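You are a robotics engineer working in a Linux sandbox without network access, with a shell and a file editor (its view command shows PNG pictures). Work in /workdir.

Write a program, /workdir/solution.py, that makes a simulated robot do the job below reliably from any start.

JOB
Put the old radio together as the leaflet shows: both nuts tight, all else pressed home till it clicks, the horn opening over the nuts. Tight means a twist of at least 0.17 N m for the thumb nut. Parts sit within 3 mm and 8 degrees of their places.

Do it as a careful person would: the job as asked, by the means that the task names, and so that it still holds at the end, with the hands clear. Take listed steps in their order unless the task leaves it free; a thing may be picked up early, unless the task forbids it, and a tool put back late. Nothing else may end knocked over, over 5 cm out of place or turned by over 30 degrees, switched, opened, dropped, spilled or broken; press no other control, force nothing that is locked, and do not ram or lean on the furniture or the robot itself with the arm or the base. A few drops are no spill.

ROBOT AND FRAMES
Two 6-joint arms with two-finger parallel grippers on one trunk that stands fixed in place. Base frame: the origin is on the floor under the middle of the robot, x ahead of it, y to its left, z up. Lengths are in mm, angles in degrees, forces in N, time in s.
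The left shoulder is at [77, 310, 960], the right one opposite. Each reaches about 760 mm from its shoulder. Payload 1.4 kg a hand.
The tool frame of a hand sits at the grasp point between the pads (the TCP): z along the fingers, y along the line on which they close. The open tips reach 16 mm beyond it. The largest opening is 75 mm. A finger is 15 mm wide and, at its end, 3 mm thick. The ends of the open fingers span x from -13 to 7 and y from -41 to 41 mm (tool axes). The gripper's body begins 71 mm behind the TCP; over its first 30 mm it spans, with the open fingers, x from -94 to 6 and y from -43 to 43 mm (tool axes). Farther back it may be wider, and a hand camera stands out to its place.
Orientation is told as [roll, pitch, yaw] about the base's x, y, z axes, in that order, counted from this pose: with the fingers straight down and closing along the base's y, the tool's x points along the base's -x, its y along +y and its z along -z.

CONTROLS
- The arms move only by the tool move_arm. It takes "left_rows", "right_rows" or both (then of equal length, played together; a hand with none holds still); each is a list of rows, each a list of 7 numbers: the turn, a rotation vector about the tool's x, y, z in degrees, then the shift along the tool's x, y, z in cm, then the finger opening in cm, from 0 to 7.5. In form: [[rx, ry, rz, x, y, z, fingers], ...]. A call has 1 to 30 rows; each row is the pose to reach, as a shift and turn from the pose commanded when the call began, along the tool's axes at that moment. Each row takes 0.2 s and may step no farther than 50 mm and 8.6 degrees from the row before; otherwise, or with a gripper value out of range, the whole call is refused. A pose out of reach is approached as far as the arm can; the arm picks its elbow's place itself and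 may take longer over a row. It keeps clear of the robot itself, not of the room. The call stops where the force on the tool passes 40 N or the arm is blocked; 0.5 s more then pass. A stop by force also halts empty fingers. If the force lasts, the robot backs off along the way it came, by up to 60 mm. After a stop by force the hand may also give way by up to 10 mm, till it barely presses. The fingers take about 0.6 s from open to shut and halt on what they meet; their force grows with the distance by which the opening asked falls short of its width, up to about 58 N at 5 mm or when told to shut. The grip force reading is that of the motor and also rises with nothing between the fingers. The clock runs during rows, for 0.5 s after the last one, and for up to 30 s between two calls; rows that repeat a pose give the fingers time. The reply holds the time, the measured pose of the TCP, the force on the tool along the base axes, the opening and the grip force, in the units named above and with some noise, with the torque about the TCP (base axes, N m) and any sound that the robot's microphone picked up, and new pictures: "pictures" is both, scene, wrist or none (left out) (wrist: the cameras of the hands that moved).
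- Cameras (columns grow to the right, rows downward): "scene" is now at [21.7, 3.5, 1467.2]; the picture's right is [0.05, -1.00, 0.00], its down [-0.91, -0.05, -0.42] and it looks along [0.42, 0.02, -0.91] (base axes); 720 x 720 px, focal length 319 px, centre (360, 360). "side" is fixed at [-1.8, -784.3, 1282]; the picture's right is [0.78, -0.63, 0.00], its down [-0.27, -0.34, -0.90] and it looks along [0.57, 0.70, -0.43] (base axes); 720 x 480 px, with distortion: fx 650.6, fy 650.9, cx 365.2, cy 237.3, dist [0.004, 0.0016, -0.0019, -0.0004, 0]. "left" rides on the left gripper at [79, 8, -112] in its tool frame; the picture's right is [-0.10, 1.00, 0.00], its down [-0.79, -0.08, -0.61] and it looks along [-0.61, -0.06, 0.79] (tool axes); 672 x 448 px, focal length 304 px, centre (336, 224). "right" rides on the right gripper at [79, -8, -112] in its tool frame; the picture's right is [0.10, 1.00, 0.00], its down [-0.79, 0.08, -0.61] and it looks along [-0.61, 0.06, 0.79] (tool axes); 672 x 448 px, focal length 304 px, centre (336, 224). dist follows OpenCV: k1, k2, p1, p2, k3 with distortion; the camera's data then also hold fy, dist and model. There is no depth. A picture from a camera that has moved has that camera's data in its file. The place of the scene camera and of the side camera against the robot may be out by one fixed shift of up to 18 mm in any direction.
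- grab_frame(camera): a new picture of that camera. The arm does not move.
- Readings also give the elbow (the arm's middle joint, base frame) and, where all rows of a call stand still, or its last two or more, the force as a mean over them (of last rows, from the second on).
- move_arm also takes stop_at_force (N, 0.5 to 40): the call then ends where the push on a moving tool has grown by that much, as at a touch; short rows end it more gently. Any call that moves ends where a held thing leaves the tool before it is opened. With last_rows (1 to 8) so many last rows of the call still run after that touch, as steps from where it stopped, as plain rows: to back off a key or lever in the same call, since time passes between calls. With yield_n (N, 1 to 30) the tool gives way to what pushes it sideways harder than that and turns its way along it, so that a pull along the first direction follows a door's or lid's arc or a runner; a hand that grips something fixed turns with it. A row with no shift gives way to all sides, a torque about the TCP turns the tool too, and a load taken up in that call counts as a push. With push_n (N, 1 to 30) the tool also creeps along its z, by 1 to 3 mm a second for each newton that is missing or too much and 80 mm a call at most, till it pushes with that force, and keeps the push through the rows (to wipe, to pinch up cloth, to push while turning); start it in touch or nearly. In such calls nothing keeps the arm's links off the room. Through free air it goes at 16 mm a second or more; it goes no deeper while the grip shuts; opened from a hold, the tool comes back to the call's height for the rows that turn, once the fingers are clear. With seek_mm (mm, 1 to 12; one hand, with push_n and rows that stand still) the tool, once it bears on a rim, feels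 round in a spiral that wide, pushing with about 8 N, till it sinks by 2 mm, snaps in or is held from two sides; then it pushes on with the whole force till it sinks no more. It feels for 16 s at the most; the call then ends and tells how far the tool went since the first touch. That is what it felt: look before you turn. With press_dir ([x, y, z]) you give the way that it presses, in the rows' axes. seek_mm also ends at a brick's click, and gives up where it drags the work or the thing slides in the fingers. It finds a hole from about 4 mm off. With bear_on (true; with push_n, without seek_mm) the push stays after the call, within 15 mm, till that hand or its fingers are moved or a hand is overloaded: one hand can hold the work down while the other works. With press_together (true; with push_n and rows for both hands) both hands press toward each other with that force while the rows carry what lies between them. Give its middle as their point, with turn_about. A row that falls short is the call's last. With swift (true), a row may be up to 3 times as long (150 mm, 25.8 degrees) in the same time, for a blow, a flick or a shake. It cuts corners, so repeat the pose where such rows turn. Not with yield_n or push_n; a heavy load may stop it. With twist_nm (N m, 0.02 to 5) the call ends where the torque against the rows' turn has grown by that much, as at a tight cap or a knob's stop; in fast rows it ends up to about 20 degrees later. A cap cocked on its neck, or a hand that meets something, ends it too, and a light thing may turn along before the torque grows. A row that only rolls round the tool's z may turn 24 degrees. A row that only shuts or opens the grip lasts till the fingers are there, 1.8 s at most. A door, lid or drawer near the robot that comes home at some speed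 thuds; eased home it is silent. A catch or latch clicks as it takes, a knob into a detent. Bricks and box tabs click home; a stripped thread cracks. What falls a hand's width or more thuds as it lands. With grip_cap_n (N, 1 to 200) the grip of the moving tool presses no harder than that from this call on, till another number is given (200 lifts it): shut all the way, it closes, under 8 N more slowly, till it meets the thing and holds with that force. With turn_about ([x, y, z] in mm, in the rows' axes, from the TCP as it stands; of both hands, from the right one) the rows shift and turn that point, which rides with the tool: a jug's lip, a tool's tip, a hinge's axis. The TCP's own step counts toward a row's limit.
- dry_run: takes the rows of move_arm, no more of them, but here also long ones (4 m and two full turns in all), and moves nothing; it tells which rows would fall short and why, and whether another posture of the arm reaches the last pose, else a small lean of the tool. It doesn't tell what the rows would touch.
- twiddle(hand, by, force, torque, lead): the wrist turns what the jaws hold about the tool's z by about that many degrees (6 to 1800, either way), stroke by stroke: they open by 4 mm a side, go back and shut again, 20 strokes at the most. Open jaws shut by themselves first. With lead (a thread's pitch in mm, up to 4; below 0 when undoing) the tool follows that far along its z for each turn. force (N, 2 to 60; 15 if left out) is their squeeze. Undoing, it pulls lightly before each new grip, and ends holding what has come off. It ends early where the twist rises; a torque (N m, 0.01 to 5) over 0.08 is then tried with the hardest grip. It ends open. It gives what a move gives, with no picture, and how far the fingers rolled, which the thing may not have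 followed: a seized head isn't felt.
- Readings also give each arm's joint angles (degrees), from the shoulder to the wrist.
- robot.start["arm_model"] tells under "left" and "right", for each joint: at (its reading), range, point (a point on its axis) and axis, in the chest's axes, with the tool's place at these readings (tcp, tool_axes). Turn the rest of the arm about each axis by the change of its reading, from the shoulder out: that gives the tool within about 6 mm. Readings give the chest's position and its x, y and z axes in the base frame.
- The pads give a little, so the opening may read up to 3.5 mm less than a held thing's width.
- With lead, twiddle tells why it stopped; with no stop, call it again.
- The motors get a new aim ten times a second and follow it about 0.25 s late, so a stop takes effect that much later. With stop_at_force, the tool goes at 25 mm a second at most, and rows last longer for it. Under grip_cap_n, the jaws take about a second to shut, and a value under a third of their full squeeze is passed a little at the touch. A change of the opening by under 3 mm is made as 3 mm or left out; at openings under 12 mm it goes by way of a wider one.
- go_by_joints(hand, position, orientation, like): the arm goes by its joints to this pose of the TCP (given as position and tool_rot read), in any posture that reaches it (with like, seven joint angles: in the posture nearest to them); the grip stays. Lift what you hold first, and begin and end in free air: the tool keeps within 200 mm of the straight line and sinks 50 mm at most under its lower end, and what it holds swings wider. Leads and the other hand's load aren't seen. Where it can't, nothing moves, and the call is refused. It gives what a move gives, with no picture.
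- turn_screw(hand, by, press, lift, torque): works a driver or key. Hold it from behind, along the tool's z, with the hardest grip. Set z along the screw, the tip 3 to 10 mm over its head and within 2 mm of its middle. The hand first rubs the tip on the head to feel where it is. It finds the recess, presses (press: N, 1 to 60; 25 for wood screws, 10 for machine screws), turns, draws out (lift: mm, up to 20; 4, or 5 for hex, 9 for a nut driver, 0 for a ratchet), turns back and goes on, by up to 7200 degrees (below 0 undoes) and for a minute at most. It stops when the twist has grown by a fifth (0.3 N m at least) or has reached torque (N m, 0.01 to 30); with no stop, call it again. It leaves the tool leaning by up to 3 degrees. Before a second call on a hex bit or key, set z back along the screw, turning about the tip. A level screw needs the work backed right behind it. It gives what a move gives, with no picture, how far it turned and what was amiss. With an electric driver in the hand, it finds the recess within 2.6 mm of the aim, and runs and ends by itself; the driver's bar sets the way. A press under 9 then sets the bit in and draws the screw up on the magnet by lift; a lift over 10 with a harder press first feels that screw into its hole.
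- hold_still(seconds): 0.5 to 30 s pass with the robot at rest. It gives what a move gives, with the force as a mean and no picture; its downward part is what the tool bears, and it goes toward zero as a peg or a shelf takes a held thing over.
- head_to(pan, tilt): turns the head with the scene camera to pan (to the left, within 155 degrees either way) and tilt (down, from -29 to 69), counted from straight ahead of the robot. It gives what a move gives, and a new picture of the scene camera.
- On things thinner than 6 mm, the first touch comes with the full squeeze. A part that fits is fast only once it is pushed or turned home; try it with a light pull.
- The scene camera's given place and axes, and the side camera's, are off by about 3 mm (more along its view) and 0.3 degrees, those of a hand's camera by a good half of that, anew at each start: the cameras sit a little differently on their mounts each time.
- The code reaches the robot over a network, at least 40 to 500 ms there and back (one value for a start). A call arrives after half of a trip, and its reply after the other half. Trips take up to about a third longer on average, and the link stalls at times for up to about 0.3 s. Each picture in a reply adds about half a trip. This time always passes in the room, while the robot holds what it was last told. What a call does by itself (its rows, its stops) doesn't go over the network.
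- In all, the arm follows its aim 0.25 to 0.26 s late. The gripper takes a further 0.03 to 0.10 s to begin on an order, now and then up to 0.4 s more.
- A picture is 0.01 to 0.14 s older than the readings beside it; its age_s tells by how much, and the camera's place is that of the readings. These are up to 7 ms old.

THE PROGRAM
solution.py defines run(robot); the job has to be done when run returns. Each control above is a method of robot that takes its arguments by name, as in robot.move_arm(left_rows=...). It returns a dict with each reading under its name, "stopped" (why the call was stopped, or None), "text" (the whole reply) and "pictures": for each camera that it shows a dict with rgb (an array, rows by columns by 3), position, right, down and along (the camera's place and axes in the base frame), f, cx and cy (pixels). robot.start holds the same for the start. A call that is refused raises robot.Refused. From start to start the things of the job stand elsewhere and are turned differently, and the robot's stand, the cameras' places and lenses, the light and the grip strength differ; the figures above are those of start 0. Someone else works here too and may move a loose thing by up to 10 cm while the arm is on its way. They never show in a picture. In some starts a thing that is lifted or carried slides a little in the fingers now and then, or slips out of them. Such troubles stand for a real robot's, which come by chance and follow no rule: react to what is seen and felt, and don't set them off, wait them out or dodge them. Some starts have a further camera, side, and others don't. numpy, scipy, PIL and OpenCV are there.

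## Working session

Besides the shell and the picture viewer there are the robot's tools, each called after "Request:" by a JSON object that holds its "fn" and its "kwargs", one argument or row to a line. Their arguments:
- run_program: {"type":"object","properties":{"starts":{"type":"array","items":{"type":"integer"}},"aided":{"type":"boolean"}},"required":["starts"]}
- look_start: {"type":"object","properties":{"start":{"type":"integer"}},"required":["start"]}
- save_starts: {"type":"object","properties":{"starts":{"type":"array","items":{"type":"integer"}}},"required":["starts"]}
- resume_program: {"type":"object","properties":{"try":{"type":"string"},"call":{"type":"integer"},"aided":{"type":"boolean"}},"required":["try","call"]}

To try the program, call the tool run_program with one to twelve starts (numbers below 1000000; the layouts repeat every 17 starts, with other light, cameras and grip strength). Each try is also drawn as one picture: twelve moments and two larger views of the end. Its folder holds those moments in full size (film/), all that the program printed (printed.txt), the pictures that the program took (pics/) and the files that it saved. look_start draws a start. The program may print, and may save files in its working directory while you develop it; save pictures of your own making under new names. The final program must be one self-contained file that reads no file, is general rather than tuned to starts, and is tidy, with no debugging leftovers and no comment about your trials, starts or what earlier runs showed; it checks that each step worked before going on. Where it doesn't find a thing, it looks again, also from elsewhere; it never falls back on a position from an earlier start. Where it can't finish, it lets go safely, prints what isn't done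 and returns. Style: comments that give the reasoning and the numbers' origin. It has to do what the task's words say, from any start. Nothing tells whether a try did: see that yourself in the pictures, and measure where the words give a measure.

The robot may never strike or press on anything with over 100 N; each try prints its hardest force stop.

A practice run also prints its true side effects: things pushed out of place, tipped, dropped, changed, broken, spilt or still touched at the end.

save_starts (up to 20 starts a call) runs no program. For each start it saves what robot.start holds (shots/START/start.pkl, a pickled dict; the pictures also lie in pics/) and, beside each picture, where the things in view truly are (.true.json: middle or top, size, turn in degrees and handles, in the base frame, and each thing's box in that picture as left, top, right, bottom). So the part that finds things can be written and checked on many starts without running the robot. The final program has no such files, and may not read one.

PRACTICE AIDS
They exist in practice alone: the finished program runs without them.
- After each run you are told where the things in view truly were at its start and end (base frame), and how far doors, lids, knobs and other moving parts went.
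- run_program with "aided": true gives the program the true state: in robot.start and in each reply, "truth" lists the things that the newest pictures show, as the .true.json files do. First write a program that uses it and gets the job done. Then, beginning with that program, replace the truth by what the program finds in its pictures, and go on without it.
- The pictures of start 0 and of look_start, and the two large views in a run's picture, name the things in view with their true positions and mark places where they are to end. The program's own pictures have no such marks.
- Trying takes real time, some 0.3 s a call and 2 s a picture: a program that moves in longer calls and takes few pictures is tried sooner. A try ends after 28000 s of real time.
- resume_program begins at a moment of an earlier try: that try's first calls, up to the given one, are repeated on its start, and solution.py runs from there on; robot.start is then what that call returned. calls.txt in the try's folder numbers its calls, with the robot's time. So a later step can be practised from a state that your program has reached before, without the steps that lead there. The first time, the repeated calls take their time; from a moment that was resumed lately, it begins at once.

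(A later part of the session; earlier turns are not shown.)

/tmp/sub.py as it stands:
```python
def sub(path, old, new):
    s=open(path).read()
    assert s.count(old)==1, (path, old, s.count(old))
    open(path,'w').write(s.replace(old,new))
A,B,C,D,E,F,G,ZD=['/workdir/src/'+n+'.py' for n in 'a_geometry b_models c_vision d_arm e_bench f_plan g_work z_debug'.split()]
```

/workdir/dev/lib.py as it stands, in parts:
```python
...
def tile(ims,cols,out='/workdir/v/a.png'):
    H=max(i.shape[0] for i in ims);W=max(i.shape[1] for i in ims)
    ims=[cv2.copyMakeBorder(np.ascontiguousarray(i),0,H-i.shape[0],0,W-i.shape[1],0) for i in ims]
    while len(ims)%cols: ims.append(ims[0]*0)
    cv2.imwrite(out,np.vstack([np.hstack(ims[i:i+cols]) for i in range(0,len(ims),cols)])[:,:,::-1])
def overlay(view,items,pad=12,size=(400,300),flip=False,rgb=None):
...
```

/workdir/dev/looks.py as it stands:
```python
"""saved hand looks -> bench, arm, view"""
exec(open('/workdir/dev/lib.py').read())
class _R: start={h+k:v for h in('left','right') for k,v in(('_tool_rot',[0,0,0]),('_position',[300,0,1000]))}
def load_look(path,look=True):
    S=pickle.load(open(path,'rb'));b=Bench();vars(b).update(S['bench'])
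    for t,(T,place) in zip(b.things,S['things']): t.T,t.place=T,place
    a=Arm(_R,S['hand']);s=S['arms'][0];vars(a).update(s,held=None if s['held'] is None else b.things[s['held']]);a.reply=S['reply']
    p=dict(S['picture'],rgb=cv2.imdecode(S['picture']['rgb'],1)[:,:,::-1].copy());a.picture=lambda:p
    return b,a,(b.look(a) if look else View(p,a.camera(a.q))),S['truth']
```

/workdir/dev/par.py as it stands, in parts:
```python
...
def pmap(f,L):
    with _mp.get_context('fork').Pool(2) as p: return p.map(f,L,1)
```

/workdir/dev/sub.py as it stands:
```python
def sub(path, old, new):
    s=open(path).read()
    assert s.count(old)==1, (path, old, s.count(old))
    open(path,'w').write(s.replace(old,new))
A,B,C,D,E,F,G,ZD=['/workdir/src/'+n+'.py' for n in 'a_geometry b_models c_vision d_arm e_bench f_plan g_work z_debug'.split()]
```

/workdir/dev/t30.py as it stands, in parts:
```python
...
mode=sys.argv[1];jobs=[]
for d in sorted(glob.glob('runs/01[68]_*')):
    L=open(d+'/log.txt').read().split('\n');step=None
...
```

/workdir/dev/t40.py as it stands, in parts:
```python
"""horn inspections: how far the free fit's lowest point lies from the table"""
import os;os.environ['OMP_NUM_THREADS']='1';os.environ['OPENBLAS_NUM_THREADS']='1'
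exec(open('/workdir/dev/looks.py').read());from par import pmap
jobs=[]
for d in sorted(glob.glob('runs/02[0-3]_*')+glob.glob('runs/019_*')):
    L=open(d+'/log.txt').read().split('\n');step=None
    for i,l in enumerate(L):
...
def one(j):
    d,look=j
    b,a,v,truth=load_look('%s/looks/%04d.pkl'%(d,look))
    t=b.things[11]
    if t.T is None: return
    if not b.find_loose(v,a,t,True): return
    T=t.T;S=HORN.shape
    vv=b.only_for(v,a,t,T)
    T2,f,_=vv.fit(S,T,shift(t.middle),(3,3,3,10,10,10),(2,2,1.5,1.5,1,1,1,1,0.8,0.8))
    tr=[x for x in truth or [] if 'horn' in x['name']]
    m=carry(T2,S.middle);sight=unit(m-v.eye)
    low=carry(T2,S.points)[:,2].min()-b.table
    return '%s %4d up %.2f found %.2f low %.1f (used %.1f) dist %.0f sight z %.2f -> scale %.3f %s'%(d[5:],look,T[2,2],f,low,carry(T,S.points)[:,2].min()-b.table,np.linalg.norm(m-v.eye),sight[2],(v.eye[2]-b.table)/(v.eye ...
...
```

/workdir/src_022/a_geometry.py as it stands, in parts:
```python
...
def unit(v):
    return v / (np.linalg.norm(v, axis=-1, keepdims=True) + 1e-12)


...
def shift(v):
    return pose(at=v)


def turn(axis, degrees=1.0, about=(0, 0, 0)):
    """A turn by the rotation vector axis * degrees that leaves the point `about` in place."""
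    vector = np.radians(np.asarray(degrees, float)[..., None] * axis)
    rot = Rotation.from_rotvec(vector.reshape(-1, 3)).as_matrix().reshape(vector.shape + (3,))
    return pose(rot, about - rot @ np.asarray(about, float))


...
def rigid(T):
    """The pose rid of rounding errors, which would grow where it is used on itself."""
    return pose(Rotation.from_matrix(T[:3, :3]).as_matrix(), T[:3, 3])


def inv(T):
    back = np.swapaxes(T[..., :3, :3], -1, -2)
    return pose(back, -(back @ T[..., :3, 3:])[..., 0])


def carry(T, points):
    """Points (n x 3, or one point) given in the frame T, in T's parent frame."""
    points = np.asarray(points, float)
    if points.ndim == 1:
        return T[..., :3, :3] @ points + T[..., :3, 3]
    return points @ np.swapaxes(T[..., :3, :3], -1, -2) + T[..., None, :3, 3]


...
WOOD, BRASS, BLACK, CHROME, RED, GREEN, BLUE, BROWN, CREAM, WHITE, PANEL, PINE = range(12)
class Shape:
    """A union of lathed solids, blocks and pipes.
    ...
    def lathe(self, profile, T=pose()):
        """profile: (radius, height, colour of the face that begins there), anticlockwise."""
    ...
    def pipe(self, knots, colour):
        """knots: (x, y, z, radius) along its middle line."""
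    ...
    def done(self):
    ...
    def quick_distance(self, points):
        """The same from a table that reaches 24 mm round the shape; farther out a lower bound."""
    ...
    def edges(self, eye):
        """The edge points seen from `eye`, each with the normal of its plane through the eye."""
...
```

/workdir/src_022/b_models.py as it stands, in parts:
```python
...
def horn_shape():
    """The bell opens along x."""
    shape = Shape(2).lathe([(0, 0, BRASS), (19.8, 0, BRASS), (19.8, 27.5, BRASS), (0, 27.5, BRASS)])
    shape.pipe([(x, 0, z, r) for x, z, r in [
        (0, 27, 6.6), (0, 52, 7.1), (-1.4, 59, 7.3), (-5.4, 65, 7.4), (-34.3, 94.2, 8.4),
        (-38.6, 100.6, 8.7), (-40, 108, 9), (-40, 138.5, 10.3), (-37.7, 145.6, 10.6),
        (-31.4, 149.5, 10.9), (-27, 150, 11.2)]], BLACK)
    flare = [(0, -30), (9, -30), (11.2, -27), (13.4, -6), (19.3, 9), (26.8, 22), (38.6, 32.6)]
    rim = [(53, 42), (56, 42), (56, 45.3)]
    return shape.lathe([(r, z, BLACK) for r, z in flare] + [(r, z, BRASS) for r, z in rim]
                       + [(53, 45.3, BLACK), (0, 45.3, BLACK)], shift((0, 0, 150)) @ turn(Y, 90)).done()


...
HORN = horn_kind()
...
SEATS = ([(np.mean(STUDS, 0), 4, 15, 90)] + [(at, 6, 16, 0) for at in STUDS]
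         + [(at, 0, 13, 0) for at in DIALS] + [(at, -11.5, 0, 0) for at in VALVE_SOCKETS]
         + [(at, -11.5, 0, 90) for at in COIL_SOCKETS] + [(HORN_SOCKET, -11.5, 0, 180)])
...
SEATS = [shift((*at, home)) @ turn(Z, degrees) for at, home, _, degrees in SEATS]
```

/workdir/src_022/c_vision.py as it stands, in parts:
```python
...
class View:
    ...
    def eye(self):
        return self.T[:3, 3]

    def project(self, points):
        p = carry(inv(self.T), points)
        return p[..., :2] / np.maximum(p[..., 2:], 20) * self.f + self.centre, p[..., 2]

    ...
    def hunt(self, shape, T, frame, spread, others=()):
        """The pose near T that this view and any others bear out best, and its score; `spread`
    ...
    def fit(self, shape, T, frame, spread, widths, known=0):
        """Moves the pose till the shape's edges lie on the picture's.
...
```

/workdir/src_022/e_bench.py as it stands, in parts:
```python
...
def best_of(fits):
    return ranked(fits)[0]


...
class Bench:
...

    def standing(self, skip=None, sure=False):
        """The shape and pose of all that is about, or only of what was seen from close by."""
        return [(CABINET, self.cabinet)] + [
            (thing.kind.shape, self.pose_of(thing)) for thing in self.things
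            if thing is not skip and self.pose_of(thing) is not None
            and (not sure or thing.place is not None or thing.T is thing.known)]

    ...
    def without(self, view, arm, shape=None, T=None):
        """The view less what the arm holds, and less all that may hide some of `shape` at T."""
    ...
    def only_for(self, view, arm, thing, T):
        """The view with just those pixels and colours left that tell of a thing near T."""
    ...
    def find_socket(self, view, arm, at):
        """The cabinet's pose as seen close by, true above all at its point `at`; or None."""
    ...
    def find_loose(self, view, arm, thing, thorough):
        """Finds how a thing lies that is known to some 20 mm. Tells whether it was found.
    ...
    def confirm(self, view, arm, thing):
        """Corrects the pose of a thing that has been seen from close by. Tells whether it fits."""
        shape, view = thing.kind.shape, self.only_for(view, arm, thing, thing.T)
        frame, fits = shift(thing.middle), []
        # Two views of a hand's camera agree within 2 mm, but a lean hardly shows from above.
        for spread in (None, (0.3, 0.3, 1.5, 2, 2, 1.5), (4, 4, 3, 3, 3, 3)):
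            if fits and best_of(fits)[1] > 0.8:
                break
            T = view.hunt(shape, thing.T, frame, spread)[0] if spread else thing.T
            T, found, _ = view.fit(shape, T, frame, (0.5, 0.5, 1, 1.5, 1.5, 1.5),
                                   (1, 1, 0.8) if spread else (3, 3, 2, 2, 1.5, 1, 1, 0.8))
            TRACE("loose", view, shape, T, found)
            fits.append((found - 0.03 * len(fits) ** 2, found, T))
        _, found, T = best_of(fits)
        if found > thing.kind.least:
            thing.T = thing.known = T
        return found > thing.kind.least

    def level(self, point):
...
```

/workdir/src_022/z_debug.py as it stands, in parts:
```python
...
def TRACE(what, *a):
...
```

```bash
cd /workdir; cat > dev/t41.py <<'EOF'
"""bundle fit of the horn's sizes"""
import os;os.environ['OMP_NUM_THREADS']='1';os.environ['OPENBLAS_NUM_THREADS']='1'
exec(open('/workdir/dev/looks.py').read());from par import pmap
from scipy.spatial import cKDTree
names='plug_r plug_h H nx z1 z2 pr0 pr1 pr2 rim_r rim_x rim_t rim_in f1 f2 f3 f4'.split()
P0=np.array([19.8,27.5,150,-40,0,0,0,0,0,56,45.3,3.3,3,13.4,19.3,26.8,38.6])
def build(p):
    pr,ph,H,nx,z1,z2,r0,r1,r2,R,rx,rt,ri,f1,f2,f3,f4=p;dx=nx+40;dz=H-150
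    shape = Shape(2).lathe([(0, 0, BRASS), (pr, 0, BRASS), (pr, ph, BRASS), (0, ph, BRASS)])
    shape.pipe([(x, 0, z, r) for x, z, r in [
        (0, 27, 6.6+r0), (0, 52+z1, 7.1+r0), (-1.4, 59+z1, 7.3+r0), (-5.4, 65+z1, 7.4+r0), (-34.3+dx, 94.2+z2, 8.4+r1),
        (-38.6+dx, 100.6+z2, 8.7+r1), (-40+dx, 108+z2, 9+r1), (-40+dx, 138.5+dz, 10.3+r2), (-37.7+dx, 145.6+dz, 10.6+r2),
        (-31.4+dx, 149.5+dz, 10.9+r2), (-27+dx, 150+dz, 11.2+r2)]], BLACK)
    e=rx-45.3
    flare = [(0, -30+dx), (9+r2, -30+dx), (11.2+r2, -27+dx), (f1, -6), (f2, 9), (f3, 22), (f4, 32.6)]
    rim = [(R-ri, rx-rt), (R, rx-rt), (R, rx)]
    s=shape.lathe([(r, z, BLACK) for r, z in flare] + [(r, z, BRASS) for r, z in rim]+ [(R-ri, rx, BLACK), (0, rx, BLACK)], shift((0, 0, H)) @ turn(Y, 90)).done()
    s.quick_distance(np.zeros((1,3)));return s
jobs=[]
for d in sorted(glob.glob('runs/02[0-3]_*')+glob.glob('runs/019_*')):
    L=open(d+'/log.txt').read().split('\n');step=None
    for i,l in enumerate(L):
        w=l.split()
        if len(w)>2 and w[1]=='STEP': step=int(w[2])
        if len(w)>2 and w[1]=='look' and ' loose ' in L[i+1] and step==11:
            p=[x for x in L[:i] if 'STOPPED' not in x][-1].split()
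            jobs.append((d,int(w[2]),p[1]=='PLAN'))
def prep(j):
    d,look,close=j
    b,a,v,truth=load_look('%s/looks/%04d.pkl'%(d,look))
    t=b.things[11]
    if t.T is None or not (b.confirm(v,a,t) if close else b.find_loose(v,a,t,True)): return
    T=t.T;vv=b.only_for(v,a,t,T);vv.evidence=vv.tone=vv.ridges=None
    at=None;sig=np.array([1e3,1e3,1e3])
    if T[2,2]>.99 and T[2,3]>b.table+40:
        cab=b.find_socket(b.without(v,a,HORN.shape,T) if 0 else v,a,SEATS[11][:3,3])
        if cab is None: return
        at=(cab@SEATS[11])[:3,3];sig=np.array([.8,.8,.8])
    elif T[2,2]>.99: at=np.r_[T[:2,3],b.table];sig=np.array([1e3,1e3,2])
    vv.rgb=vv.rgb.astype(np.float16)
    return dict(v=vv,T=T,at=at,sig=sig,name='%s %d'%(d[5:],look),close=close)
V=[r for r in pmap(prep,jobs) if r]
print(len(V),sum(r['close'] for r in V),sum(r['sig'][0]<5 for r in V),flush=True)
def outline(s,v,T):
    p,n=s.edges(carry(inv(T),v.eye));p,n=carry(T,p),n@T[:3,:3].T
    px,depth=v.project(p);ok=(depth>40)&(v.at(v.free,px)>0)
    return px[ok],unit((n[ok]@v.T[:3,:3])[:,:2]),depth[ok],p[ok],n[ok]
def measure(s,v,T,width):
    px,ac,depth,p,n=outline(s,v,T)
    steps=np.arange(-3*width-.5,3*width+.6,.5);coarse=np.maximum(140/depth,1)
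    probes=px[:,None]+steps[:,None]*(ac*coarse[:,None])[:,None]
    rgb=cv2.remap(v.rgb.astype(np.float32),probes.astype(np.float32),None,cv2.INTER_LINEAR,borderMode=cv2.BORDER_REPLICATE)
    ch=rgb[:,2:]-rgb[:,:-2];g=ch.mean(2,keepdims=True)
    sharp=g[...,0]**2+4*((ch-g)**2).mean(2);sharp/=(rgb.mean((1,2))[:,None]+20)**2
    pull=(sharp/(sharp.max(1,keepdims=True)+.03**2))**2*np.exp(-.5*(steps[1:-1]/width)**2)
    off,found=(pull@steps[1:-1])/(pull.sum(1)+1e-9),pull.max(1)
    return px,ac,depth,p,n,off,found,coarse
P=P0.copy()
for it,width in enumerate([1.5,1.5,1.2,1,1,1,0.8,0.8]):
    S=[build(P)]+[build(P+0.4*e) for e in np.eye(len(P))]
    A=np.diag(1/np.full(len(P),2.)**2);g=A@(P0-P);keep=[];shares=[]
    for r in V:
        v,T=r['v'],r['T']
        px,ac,depth,p,n,off,found,coarse=measure(S[0],v,T,width)
        shares.append(np.mean((found>.4)&(np.abs(off)<.7)))
        sl=n*(v.f/depth/np.linalg.norm((n@v.T[:3,:3])[:,:2],axis=1))[:,None]
        J=np.c_[np.radians(np.cross(p-T[:3,3],sl)),sl];K=[]
        for s in S[1:]:
            px2,ac2,_,p2,_=outline(s,v,T);k=cKDTree(p2).query(p)[1];dd=np.linalg.norm(p2[k]-p,axis=1)
            n2=ac2[k]*np.sign((ac2[k]*ac).sum(1))[:,None]
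            K.append(np.clip(((px2[k]-px)*unit(n2+ac)).sum(1)/.4,-1.5*v.f/depth,1.5*v.f/depth)*(dd<3))
        K=np.array(K).T
        w=found*min(1,60/(found.sum()+1e-9))/(.3**2+(.2*v.f/depth)**2);y=off*coarse
        Hp=J.T@(J*w[:,None])+np.diag(np.r_[[.1]*3,1/r['sig']**2+.01]);gp=J.T@(w*y)
        if r['at'] is not None: gp[3:]+=(r['at']-T[:3,3])/r['sig']**2
        C=J.T@(K*w[:,None]);Hi=np.linalg.inv(Hp)
        A+=K.T@(K*w[:,None])-C.T@Hi@C;g+=K.T@(w*y)-C.T@Hi@gp;keep.append((Hi,gp,C))
    dP=np.linalg.solve(A,g);P+=dP
    for r,(Hi,gp,C) in zip(V,keep):
        m=Hi@(gp-C@dP);r['T']=rigid(shift(m[3:])@turn(m[:3],1,r['T'][:3,3])@r['T'])
    cl=np.array([r['close'] for r in V]);shares=np.array(shares)
    print(it,'found far %.3f close %.3f'%(shares[~cl].mean(),shares[cl].mean()),dict(zip(names,np.round(P,1).tolist())),flush=True)
print('seated',np.mean([r['T'][:3,3]-r['at'] for r in V if r['sig'][0]<5],0),'standing',np.mean([r['T'][2,3]-r['at'][2] for r in V if r['sig'][0]>5 and r['at'] is not None]))
s=build(P)
for r in V: r['v'].rgb=r['v'].rgb.astype(np.float32) if V.index(r)%max(len(V)//15,1)==0 else None
tile([overlay(r['v'],[(s,r['T'])],size=(400,400),flip=True) for r in V if r['v'].rgb is not None][:15],5)
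EOF
sed -i 's/^for r in V: r\[.v.\].rgb=.*/for i,r in enumerate(V): r["v"].rgb=r["v"].rgb.astype(np.float32) if i%max(len(V)\/\/15,1)==0 else None/' dev/t41.py
timeout 560 python dev/t41.py
```

```text
92 41 24
0 found far 0.547 close 0.652 {'plug_r': 19.9, 'plug_h': 27.0, 'H': 150.0, 'nx': -39.4, 'z1': 0.0, 'z2': -0.5, 'pr0': 0.1, 'pr1': 0.0, 'pr2': 0.1, 'rim_r': 55.8, 'rim_x': 44.4, 'rim_t': 2.8, 'rim_in': 2.5, 'f1': 13.5, 'f2': 19.1, 'f3': 26.4, 'f4': 38.6}
1 found far 0.609 close 0.738 {'plug_r': 20.0, 'plug_h': 26.7, 'H': 150.2, 'nx': -39.3, 'z1': 0.0, 'z2': -0.5, 'pr0': 0.1, 'pr1': 0.1, 'pr2': 0.1, 'rim_r': 55.7, 'rim_x': 43.9, 'rim_t': 2.6, 'rim_in': 2.3, 'f1': 13.5, 'f2': 19.1, 'f3': 26.2, 'f4': 38.6}
2 found far 0.656 close 0.796 {'plug_r': 19.9, 'plug_h': 26.8, 'H': 150.3, 'nx': -39.3, 'z1': 0.1, 'z2': -0.3, 'pr0': 0.1, 'pr1': 0.1, 'pr2': 0.1, 'rim_r': 55.7, 'rim_x': 43.5, 'rim_t': 2.5, 'rim_in': 2.4, 'f1': 13.5, 'f2': 19.1, 'f3': 26.2, 'f4': 38.6}
3 found far 0.677 close 0.831 {'plug_r': 19.9, 'plug_h': 27.0, 'H': 150.4, 'nx': -39.4, 'z1': 0.1, 'z2': -0.1, 'pr0': 0.1, 'pr1': 0.1, 'pr2': 0.1, 'rim_r': 55.7, 'rim_x': 43.3, 'rim_t': 2.6, 'rim_in': 2.4, 'f1': 13.5, 'f2': 19.2, 'f3': 26.2, 'f4': 38.6}
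4 found far 0.681 close 0.842 {'plug_r': 19.9, 'plug_h': 27.1, 'H': 150.5, 'nx': -39.4, 'z1': 0.1, 'z2': -0.0, 'pr0': 0.1, 'pr1': 0.1, 'pr2': 0.1, 'rim_r': 55.7, 'rim_x': 43.2, 'rim_t': 2.6, 'rim_in': 2.4, 'f1': 13.5, 'f2': 19.3, 'f3': 26.2, 'f4': 38.4}
5 found far 0.685 close 0.848 {'plug_r': 19.9, 'plug_h': 27.1, 'H': 150.5, 'nx': -39.5, 'z1': 0.2, 'z2': 0.1, 'pr0': 0.1, 'pr1': 0.0, 'pr2': 0.1, 'rim_r': 55.7, 'rim_x': 43.0, 'rim_t': 2.5, 'rim_in': 2.4, 'f1': 13.6, 'f2': 19.3, 'f3': 26.2, 'f4': 38.3}
6 found far 0.730 close 0.883 {'plug_r': 19.8, 'plug_h': 27.2, 'H': 150.4, 'nx': -39.6, 'z1': 0.1, 'z2': 0.1, 'pr0': 0.1, 'pr1': 0.0, 'pr2': 0.1, 'rim_r': 55.7, 'rim_x': 42.9, 'rim_t': 2.6, 'rim_in': 2.5, 'f1': 13.6, 'f2': 19.4, 'f3': 26.3, 'f4': 38.3}
7 found far 0.739 close 0.888 {'plug_r': 19.8, 'plug_h': 27.2, 'H': 150.4, 'nx': -39.6, 'z1': 0.1, 'z2': 0.1, 'pr0': 0.1, 'pr1': 0.0, 'pr2': 0.1, 'rim_r': 55.7, 'rim_x': 42.8, 'rim_t': 2.6, 'rim_in': 2.5, 'f1': 13.6, 'f2': 19.4, 'f3': 26.3, 'f4': 38.3}
seated [0.38 0.11 0.91] standing -1.8182319479675866
```

View /workdir/v/a.png

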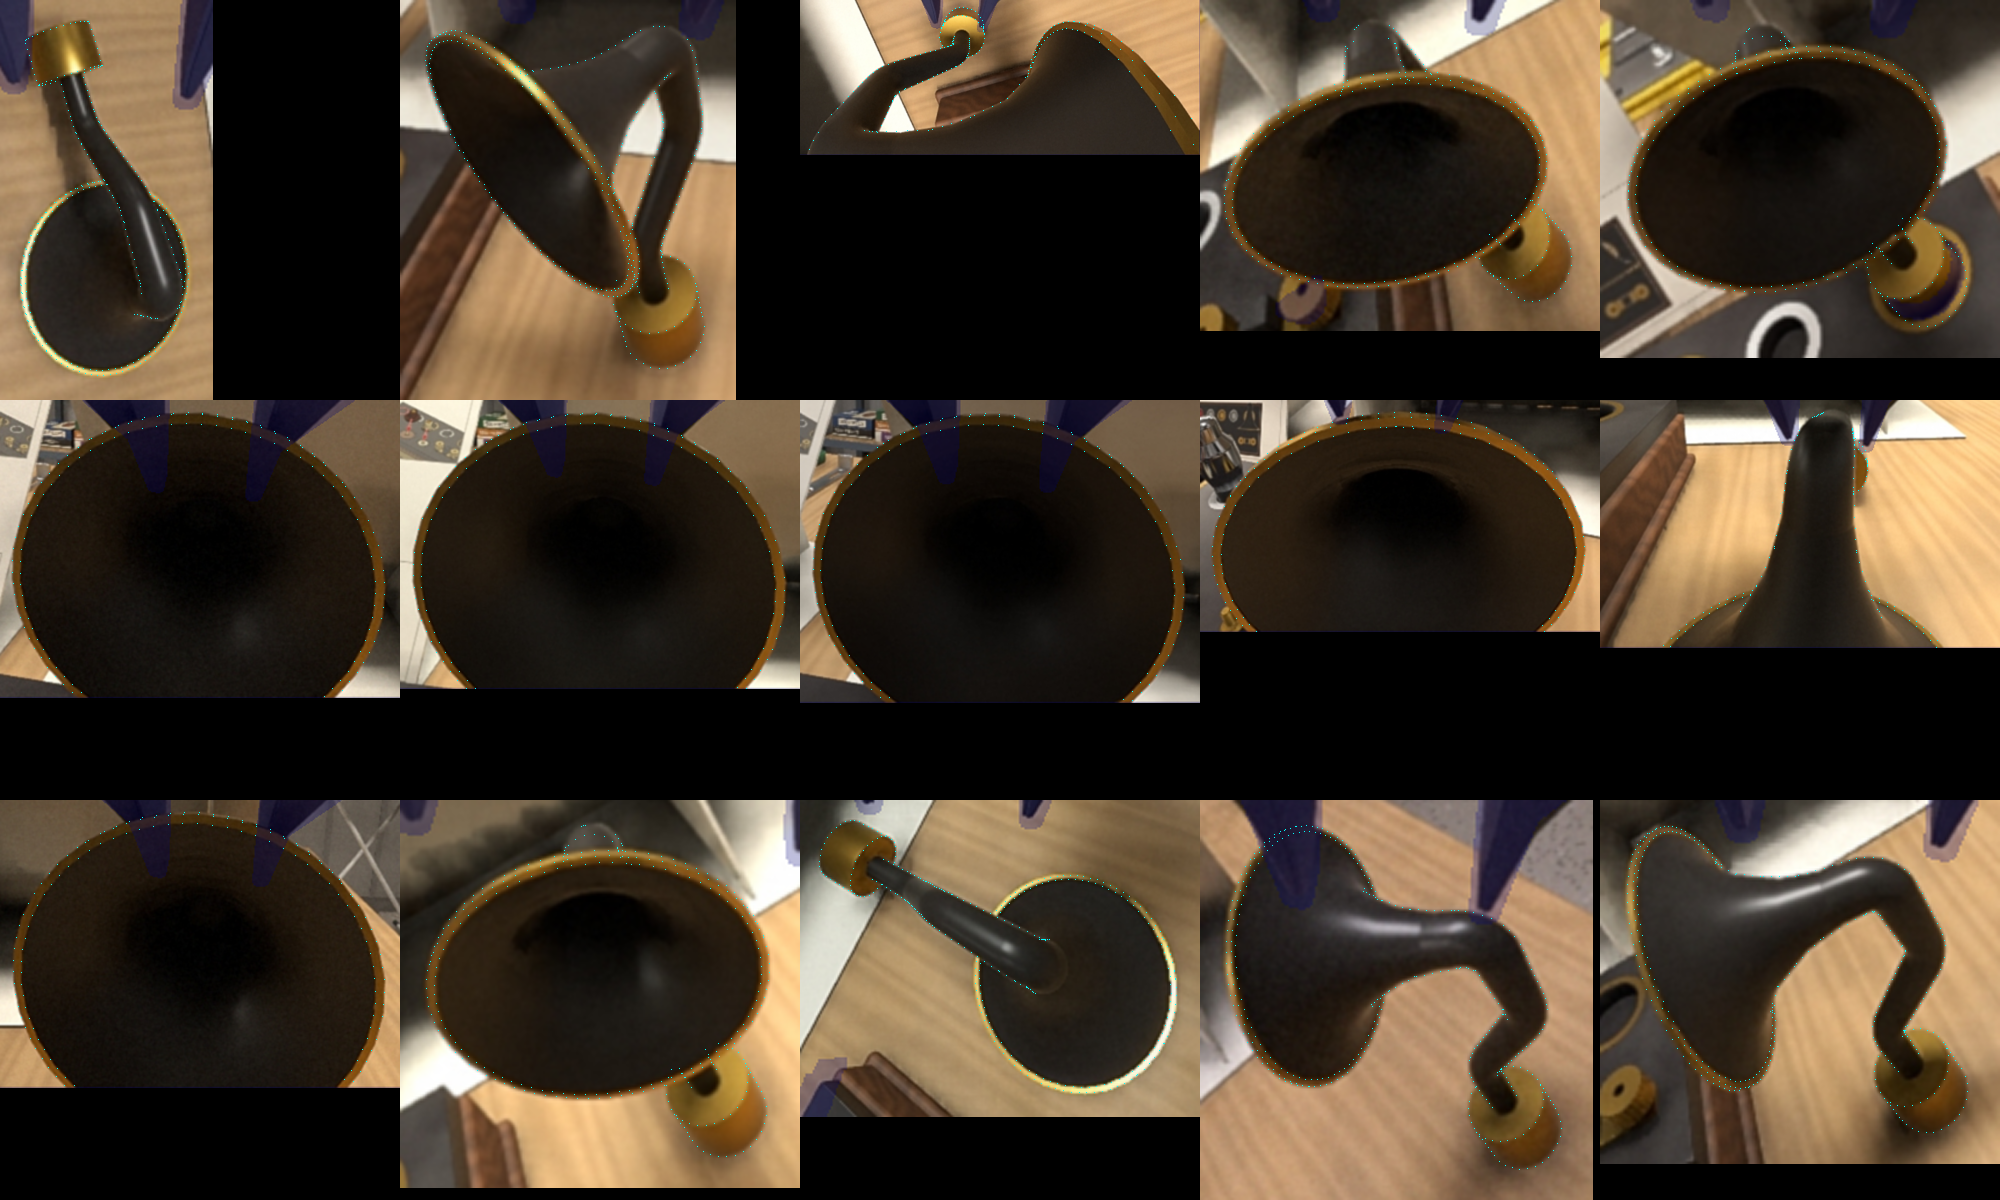

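```bash
cd /workdir; cat > /tmp/e.py <<'EOF'
exec(open('/workdir/dev/sub.py').read())
sub(B,'''    shape = Shape(2).lathe([(0, 0, BRASS), (19.8, 0, BRASS), (19.8, 27.5, BRASS), (0, 27.5, BRASS)])
    shape.pipe([(x, 0, z, r) for x, z, r in [
        (0, 27, 6.6), (0, 52, 7.1), (-1.4, 59, 7.3), (-5.4, 65, 7.4), (-34.3, 94.2, 8.4),
        (-38.6, 100.6, 8.7), (-40, 108, 9), (-40, 138.5, 10.3), (-37.7, 145.6, 10.6),
        (-31.4, 149.5, 10.9), (-27, 150, 11.2)]], BLACK)
    flare = [(0, -30), (9, -30), (11.2, -27), (13.4, -6), (19.3, 9), (26.8, 22), (38.6, 32.6)]
    rim = [(53, 42), (56, 42), (56, 45.3)]
    return shape.lathe([(r, z, BLACK) for r, z in flare] + [(r, z, BRASS) for r, z in rim]
                       + [(53, 45.3, BLACK), (0, 45.3, BLACK)], shift((0, 0, 150)) @ turn(Y, 90)).done()
''','''    shape = Shape(2).lathe([(0, 0, BRASS), (19.8, 0, BRASS), (19.8, 27.2, BRASS), (0, 27.2, BRASS)])
    shape.pipe([(x, 0, z, r) for x, z, r in [
        (0, 27, 6.7), (0, 52, 7.2), (-1.4, 59, 7.4), (-5.4, 65, 7.5), (-33.9, 94.3, 8.4),
        (-38.2, 100.7, 8.7), (-39.6, 108, 9), (-39.6, 138.9, 10.4), (-37.3, 146, 10.7),
        (-31, 149.9, 11), (-26.6, 150.4, 11.3)]], BLACK)
    flare = [(0, -30), (9, -30), (11.3, -26.6), (13.6, -6), (19.4, 9), (26.3, 22), (38.3, 32.6)]
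    rim = [(53.2, 40.1), (55.7, 40.1), (55.7, 42.7)]
    bell = [(r, z, BLACK) for r, z in flare] + [(r, z, BRASS) for r, z in rim]
    bell += [(53.2, 42.7, BLACK), (0, 42.7, BLACK)]
    return shape.lathe(bell, shift(150.4 * Z) @ turn(Y, 90)).done()
''')
sub(E,'''        # Two views of a hand's camera agree within 2 mm, but a lean hardly shows from above.
        for spread in (None, (0.3, 0.3, 1.5, 2, 2, 1.5), (4, 4, 3, 3, 3, 3)):
            if fits and best_of(fits)[1] > 0.8:
                break
            T = view.hunt(shape, thing.T, frame, spread)[0] if spread else thing.T
            T, found, _ = view.fit(shape, T, frame, (0.5, 0.5, 1, 1.5, 1.5, 1.5),
                                   (1, 1, 0.8) if spread else (3, 3, 2, 2, 1.5, 1, 1, 0.8))
            TRACE("loose", view, shape, T, found)
            fits.append((found - 0.03 * len(fits) ** 2, found, T))
''','''        # Two views of a hand's camera agree within 2 mm, but a lean hardly shows from above.
        tries = [(0, None, (3, 3, 2, 2, 1.5)), (0.03, (0.3, 0.3, 1.5, 2, 2, 1.5), ()),
                 (0.12, (4, 4, 3, 3, 3, 3), ())]
        if thing.kind is HORN:
            # Its bell may fill the picture, so that colours tell nothing and a mm is 3 pixels.
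            tries += [(0.06, None, (8, 8, 6, 6, 4, 4, 3, 3, 2, 2, 1.5))]
        for doubt, spread, widths in tries:
            if fits and best_of(fits)[1] > 0.8:
                break
            T = view.hunt(shape, thing.T, frame, spread)[0] if spread else thing.T
            T, found, _ = view.fit(shape, T, frame, (0.5, 0.5, 1, 1.5, 1.5, 1.5), widths + (1, 1, 0.8))
            TRACE("loose", view, shape, T, found)
            fits.append((found - doubt, found, T))
''')
EOF
python /tmp/e.py; sed -i "s/glob.glob('runs\/01\[68\]_\*')/glob.glob(os.environ.get('RUNS','runs\/01[68]_*'))/" dev/t30.py; RUNS='runs/0[12][0-39]_*' ONLY='(019|02.)_.* horn' python dev/t30.py confirm all; python dev/t40.py | awk '{print $1,$2,$4,$6,$8,$10}' | column -c 200
```

```text
46
01934  638 horn         0.91 ok | 0.84 | move [ 1.5  0.  -0.7]  0.5 deg z -0.0 | (array([ 5.1, -8. ,  8.3]), 90) 0.2s
01934  651 horn         0.74 ok | 0.81 | move [-0.6  0.1 -2.2]  0.7 deg z 0.01 | (array([ 2.5, -6.1,  6.4]), 90) 0.2s
01934  666 horn         0.66 ok | 0.84 | move [-2.3  1.9  0.1]  0.9 deg z 1.0 | (array([ 4. , -0.5, 10.3]), 0) 0.2s
01935  632 horn         0.32 ok | 0.34 0.98 | move [-1.6 -3.5  6.3]  1.0 deg z 1.0 | (array([-3.3, -9.8, 12.1]), 0) 0.4s
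01935  696 horn         0.88 ok | 0.98 | move [-2.3 -1.5  2.3]  0.1 deg z 1.0 | (array([ -2.7, -11.7,  12. ]), 0) 0.2s
01935  736 horn         0.67 ok | 0.63 0.67 0.32 0.86 | move [-1.9  1.8  1. ]  2.1 deg z 1.0 | (array([-3. , -8.4, 10.7]), 0) 0.5s
01935  771 horn         0.71 ok | 0.84 | move [-3.   0.6  1.9]  0.8 deg z 1.0 | (array([-3.8, -8.3,  9.7]), 0) 0.2s
01936  808 horn         0.58 ok | 0.50 0.58 0.56 0.47 | move [-1.2 -0.2  0.9]  0.2 deg z -0.01 | (array([ -4.7, -14.3,   0.8]), 90) 0.4s
01937  804 horn         0.87 ok | 0.97 | move [-1.4  0.8  0.5]  0.2 deg z 1.0 | (array([-15.1,   5.6,   4. ]), 0) 0.1s
01937  843 horn         0.42 ok | 0.38 0.83 | move [-6.3 -1.6  5. ]  0.4 deg z 1.0 | (array([-14.3,   7.1,   3.2]), 0) 0.3s
01937  878 horn         0.91 ok | 0.96 | move [-3.  -0.2  2.7]  0.2 deg z 1.0 | (array([-14.8,   5.6,   3.7]), 0) 0.2s
01937  921 horn         0.71 ok | 0.89 | move [-2.6  1.8 -2. ]  0.3 deg z 1.0 | (array([-14.6,   6.3,   3. ]), 0) 0.2s
02035   38 horn         0.55 ok | 0.98 | move [1.8 0.4 0.5]  0.3 deg z 1.0 | (array([-1.6, -8.2, 12.1]), 0) 0.2s
02035  135 horn         0.65 ok | 0.87 | move [-1.4 -0.1 -0.5]  0.9 deg z 1.0 | (array([-1.6, -8.2, 10.7]), 0) 0.2s
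02037   38 horn         0.88 ok | 0.95 | move [-3.6  0.5  2.6]  0.6 deg z 1.0 | (array([-15.4,   5.1,   3.6]), 0) 0.1s
02037  136 horn         0.93 ok | 0.98 | move [-3.1  1.2  1.1]  0.1 deg z 1.0 | (array([-12. ,   3.9,   5.4]), 0) 0.2s
02037  233 horn         0.31 ok | 0.22 0.88 | move [-5.5  3.9 -0.7]  1.7 deg z 1.0 | (array([-14.8,   6.7,   3.6]), 0) 0.3s
02039   38 horn         0.87 ok | 0.97 | move [-3.  -0.5  1.7]  0.1 deg z 1.0 | (array([ -4.3, -10. ,  16. ]), 0) 0.2s
02039  135 horn         0.91 ok | 0.97 | move [-3.4 -1.6  0.6]  0.3 deg z 1.0 | (array([ -2.1, -10.2,  14.6]), 0) 0.1s
02039  232 horn         0.67 ok | 0.80 0.80 0.80 0.69 | move [-4.1 -1.  -0.3]  0.0 deg z 1.0 | (array([-3.6, -9.7, 14.2]), 0) 0.5s
02043   38 horn         0.71 ok | 0.96 | move [-2.4 -0.7  1. ]  0.2 deg z 1.0 | (array([-0.6,  4.5, 11.2]), 0) 0.1s
02043  135 horn         0.30 ok | 0.64 0.96 | move [-3.  -3.7  0.8]  0.5 deg z 1.0 | (array([ 0.5,  4.4, 10.2]), 0) 0.3s
02043  236 horn         0.68 ok | 0.82 | move [-3.7 -2.3  0.7]  0.3 deg z 1.0 | (array([-0.3,  3.2, 10.4]), 0) 0.1s
02135  135 horn         0.60 ok | 0.99 | move [ 0.9  0.1 -0.1]  0.1 deg z 1.0 | (array([-2.1, -8.5, 12. ]), 0) 0.2s
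02135  277 horn         0.77 ok | 0.89 | move [-1.6 -1.8  2.9]  0.9 deg z 1.0 | (array([-3. , -9. , 10.6]), 0) 0.2s
02137  114 horn         0.90 ok | 0.97 | move [-1.4  0.1  0.3]  0.2 deg z 1.0 | (array([-15.2,   5.7,   4.8]), 0) 0.1s
02139  105 horn         0.66 ok | 0.98 | move [-2.1 -0.4  1.8]  0.4 deg z 1.0 | (array([-4.5, -9.1, 15.4]), 0) 0.2s
02139  115 horn         0.71 ok | 0.86 | move [ 0.9 -1.1  0.1]  0.7 deg z 0.23 | (array([-5.2, -8.3, 10.9]), 77) 0.1s
02139  129 horn         0.59 ok | 0.72 0.82 | move [-3.1 -0.1  1. ]  0.9 deg z 1.0 | (array([-3.4, -9. , 14.9]), 0) 0.3s
02143  127 horn         0.75 ok | 0.89 | move [-4.  -0.5  0.4]  0.4 deg z 1.0 | (array([-3.6,  5.5,  9.8]), 0) 0.1s
02237   38 horn         0.83 ok | 0.96 | move [-0.2  0.8 -0.7]  0.4 deg z 1.0 | (array([-14. ,   6.1,   4.7]), 0) 0.1s
02238   38 horn         0.83 ok | 0.84 | move [1.2 0.5 0.8]  0.7 deg z 0.01 | (array([-3.6, -3. ,  8.8]), 90) 0.2s
02238   53 horn         0.63 ok | 0.86 | move [-2.   0.7  1.6]  0.5 deg z 1.0 | (array([-2.4, -1.1, 11.7]), 0) 0.1s
02239   38 horn         0.67 ok | 0.97 | move [-2.9 -1.7  0.6]  0.2 deg z 1.0 | (array([ -4.5, -10.1,  14.7]), 0) 0.1s
02240   38 horn         0.89 ok | 0.98 | move [-3.8  0.1  0. ]  0.2 deg z 1.0 | (array([-18.8,  -2.7,  13.1]), 0) 0.1s
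02344  651 horn         0.68 ok | 0.75 0.69 0.37 0.76 | move [-1.6  1.4  3.1]  1.0 deg z 0.02 | (array([-0.1,  7.2,  5.6]), 90) 0.4s
02344  666 horn         0.66 ok | 0.87 | move [-3.7  1.8  3.4]  0.3 deg z 1.0 | (array([ 0. ,  7.1, 11. ]), 0) 0.2s
02345  783 horn         0.83 ok | 0.88 | move [ 1.2  0.7 -0.9]  0.4 deg z 0.25 | (array([ 9.7, -6.3,  9.8]), 77) 0.1s
02345  798 horn         0.76 ok | 0.84 | move [-0.9 -0.4  1.2]  0.7 deg z 1.0 | (array([11.1, -1.8, 13.6]), 0) 0.2s
02346  636 horn         0.52 ok | 0.65 0.60 0.38 0.72 | move [ 0.8  1.8 -0.5]  1.2 deg z 0.02 | (array([-8.3,  4.8, -0.9]), 90) 0.4s
02346  651 horn         0.19 ok | 0.29 0.22 0.28 0.98 | move [-7.5  3.1  6.3]  1.0 deg z 1.0 | (array([-9. ,  2.9,  4.3]), 0) 0.5s
02346  658 horn         0.16 ok | 0.26 0.68 0.12 0.87 | move [-5.3 -1.7  4.8]  0.5 deg z 1.0 | (array([-8.5,  4.8,  4. ]), 0) 0.5s
02346  664 horn         0.29 ok | 0.26 0.24 0.20 0.89 | move [-3.2 -2.9  5.1]  0.3 deg z 1.0 | (array([-7.5,  4.6,  3.7]), 0) 0.4s
02346  670 horn         0.30 ok | 0.38 0.85 | move [-3.4 -2.8  5.8]  1.0 deg z 1.0 | (array([-7.2,  4.3,  4.7]), 0) 0.3s
02347  821 horn         0.62 ok | 0.75 0.69 0.42 0.64 | move [ 2.3 -1.3 -2.2]  1.6 deg z 0.01 | (array([-22.3,  -3.1,   8.9]), 90) 0.5s
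02347  836 horn         0.73 ok | 0.87 | move [2.2 0.9 7.5]  0.5 deg z 1.0 | (array([-14.5,  -1.3,  17.8]), 0) 0.1sbash: column: command not found
```

```bash
cd /workdir; python dev/t40.py | awk '{printf "%s %s up%s f%s %s/%s\n", substr($1,1,3) substr($1,10),$2,$4,$6,$8,$10}' | paste - - -
```

```text
01934 636 up-0.01 f0.61 -3.1/0.1)	01934 649 up-0.01 f0.62 -3.5/0.5)	01934 664 up1.00 f0.70 -2.9/-0.7)
01935 630 up1.00 f0.79 -4.2/-1.6)	01935 694 up1.00 f0.73 50.2/51.3)	01935 734 up1.00 f0.70 50.0/51.6)
01935 769 up1.00 f0.77 -3.2/-1.5)	01936 806 up-0.03 f0.65 -16.9/-6.8)	01937 802 up1.00 f0.79 -4.2/-4.3)
01937 841 up1.00 f0.77 49.7/52.0)	01937 876 up1.00 f0.75 -4.1/-2.0)	01937 919 up1.00 f0.77 50.5/52.0)
02035 36 up1.00 f0.76 -2.8/-1.7)	02035 133 up1.00 f0.67 50.7/51.5)	02035 162 up0.10 f0.76 -7.4/-9.8)
02037 36 up1.00 f0.73 -3.5/-2.4)	02037 134 up1.00 f0.68 51.5/52.0)	02037 231 up1.00 f0.70 50.4/51.4)
02039 36 up1.00 f0.77 -1.1/-0.8)	02039 133 up1.00 f0.61 52.0/51.9)	02039 230 up1.00 f0.65 51.8/52.2)
02043 36 up1.00 f0.75 -0.2/-0.6)	02043 133 up1.00 f0.74 55.1/53.6)	02043 234 up1.00 f0.68 52.3/52.3)
02135 133 up1.00 f0.77 -3.1/-2.0)	02135 275 up1.00 f0.70 -4.2/-2.1)	02137 112 up1.00 f0.77 -3.4/-2.1)
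02139 103 up1.00 f0.75 -1.3/-1.0)	02139 113 up0.24 f0.83 -2.5/-2.2)	02139 127 up1.00 f0.84 -1.5/-0.7)
02143 125 up1.00 f0.81 -0.7/-0.5)	02237 36 up1.00 f0.76 -3.7/-1.9)	02237 74 up1.00 f0.70 51.5/51.3)
02238 36 up0.00 f0.60 -6.8/-0.5)	02238 51 up1.00 f0.81 -1.6/-1.1)	02239 36 up1.00 f0.78 -0.9/-1.1)
02239 70 up1.00 f0.65 52.8/52.5)	02240 36 up1.00 f0.80 -1.8/-1.6)	02240 92 up1.00 f0.69 51.9/51.7)
02344 649 up0.02 f0.80 -4.9/-4.5)	02344 663 up1.00 f0.75 -2.5/-1.7)	02345 781 up0.23 f0.69 -7.7/-2.1)
02345 796 up1.00 f0.77 -1.1/-0.5)	02346 634 up0.01 f0.81 -3.2/-1.0)	02346 649 up1.00 f0.81 -1.3/-1.3)
02346 656 up1.00 f0.83 -2.2/-2.0)	02346 662 up1.00 f0.78 -3.2/-4.6)	02346 668 up1.00 f0.82 -2.3/-4.5)
02346 701 up1.00 f0.68 52.1/51.7)	02347 819 up-0.01 f0.70 -12.0/-3.6)	02347 834 up1.00 f0.74 -6.0/-6.0)
```

```bash
cd /workdir; grep -h "SETBACK" runs/019_*/log.txt runs/02[0-3]_*/log.txt | cut -c7- | sort | uniq -c; grep -h STOPPED runs/019_*/log.txt runs/02[0-3]_*/log.txt | sed 's/.*STOPPED//' | sed 's/[0-9.]\+/N/g' | sort | uniq -c; grep -n "PLAN thumb\|RESULT [12] \|SETBACK" runs/023_start44/log.txt | cut -c1-160
```

```text
     14    SETBACK it did not click
      2    SETBACK it did not find its hole
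      1    SETBACK it is not to be found
      6    SETBACK it is not where it was
      2    SETBACK it slipped out of the fingers
      4    SETBACK its plug is not to be seen
      1    SETBACK no hand can take it as it lies
      4    SETBACK the arm was stopped on its way
      1    SETBACK the fingers did not close on it as they should
      4    SETBACK the fingers met something
      6    SETBACK the hand has no room to turn it
      1    SETBACK the hand was stopped over the seat
      2    SETBACK the way is out of reach
      5  stopped in row N (left hand): the held thing left the tool; the commanded pose is now the measured one
     10  stopped in row N (left hand): the torque grew by the amount asked; the commanded pose is now the measured one
      8  stopped in row N (right hand): the arm was blocked; the commanded pose is now the measured one
      1  stopped in row N (right hand): the force on the tool passed its limit at N N (the readings are from after the stop); the commanded pose is now the measured one
      2  stopped in row N (right hand): the held thing left the tool; the commanded pose is now the measured one
     31  stopped in row N (right hand): the torque grew by the amount asked; the commanded pose is now the measured one
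134: 158.8 PLAN thumb nut R grip 16 at [-2.1  0.  20.8] z [0.34, -0.0, -0.94] cost 4.7 take 1.4 put 3.3 final
161: 212.2 PLAN thumb nut R grip 16 at [-2.1  0.  20.8] z [0.34, -0.0, -0.94] cost 3.3 take 3.3 put 3.3 final
221: 456.9 RESULT 1 True
250: 472.2 PLAN thumb nut R grip 16 at [-2.1  0.  20.8] z [0.34, -0.0, -0.94] cost 4.7 take 1.4 put 3.3 final
255: 477.1   SETBACK it is not where it was
277: 490.1 PLAN thumb nut R grip 18 at [ 1. -0. 21.] z [0.0, -0.0, -1.0] cost 7.3 take 1.3 put 4.8 final
303: 530.2 PLAN thumb nut R grip 13 at [-6.3  0.  18.6] z [0.77, -0.0, -0.64] cost 5.5 take 4.7 put 4.7 final
349: 733.7   SETBACK the hand has no room to turn it
350: 735.4 PLAN thumb nut R grip 18 at [ 1. -0. 21.] z [0.0, -0.0, -1.0] cost 6.3 take 4.8 put 4.8 final
353: 738.9   SETBACK the hand has no room to turn it
354: 739.0 PLAN thumb nut R grip 14 at [-5.   0.  19.5] z [0.64, -0.0, -0.77] cost 8.0 take 4.6 put 4.6 final
377: 840.1   SETBACK the hand has no room to turn it
378: 842.1 PLAN thumb nut R grip 21 at [ 5.4 -0.  19.3] z [-0.5, 0.0, -0.87] cost 8.5 take 7.4 put 7.4 final
381: 847.2   SETBACK the hand has no room to turn it
382: 847.3 PLAN thumb nut R grip 16 at [-2.1  0.  20.8] z [0.34, -0.0, -0.94] cost 9.6 take 3.3 put 3.3 final
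385: 854.2   SETBACK the hand has no room to turn it
386: 854.4 PLAN thumb nut R grip 20 at [ 4.  -0.  20.1] z [-0.34, 0.0, -0.94] cost 11.0 take 6.9 put 6.9 final
389: 860.1   SETBACK the hand has no room to turn it
390: 860.1 RESULT 2 False
```

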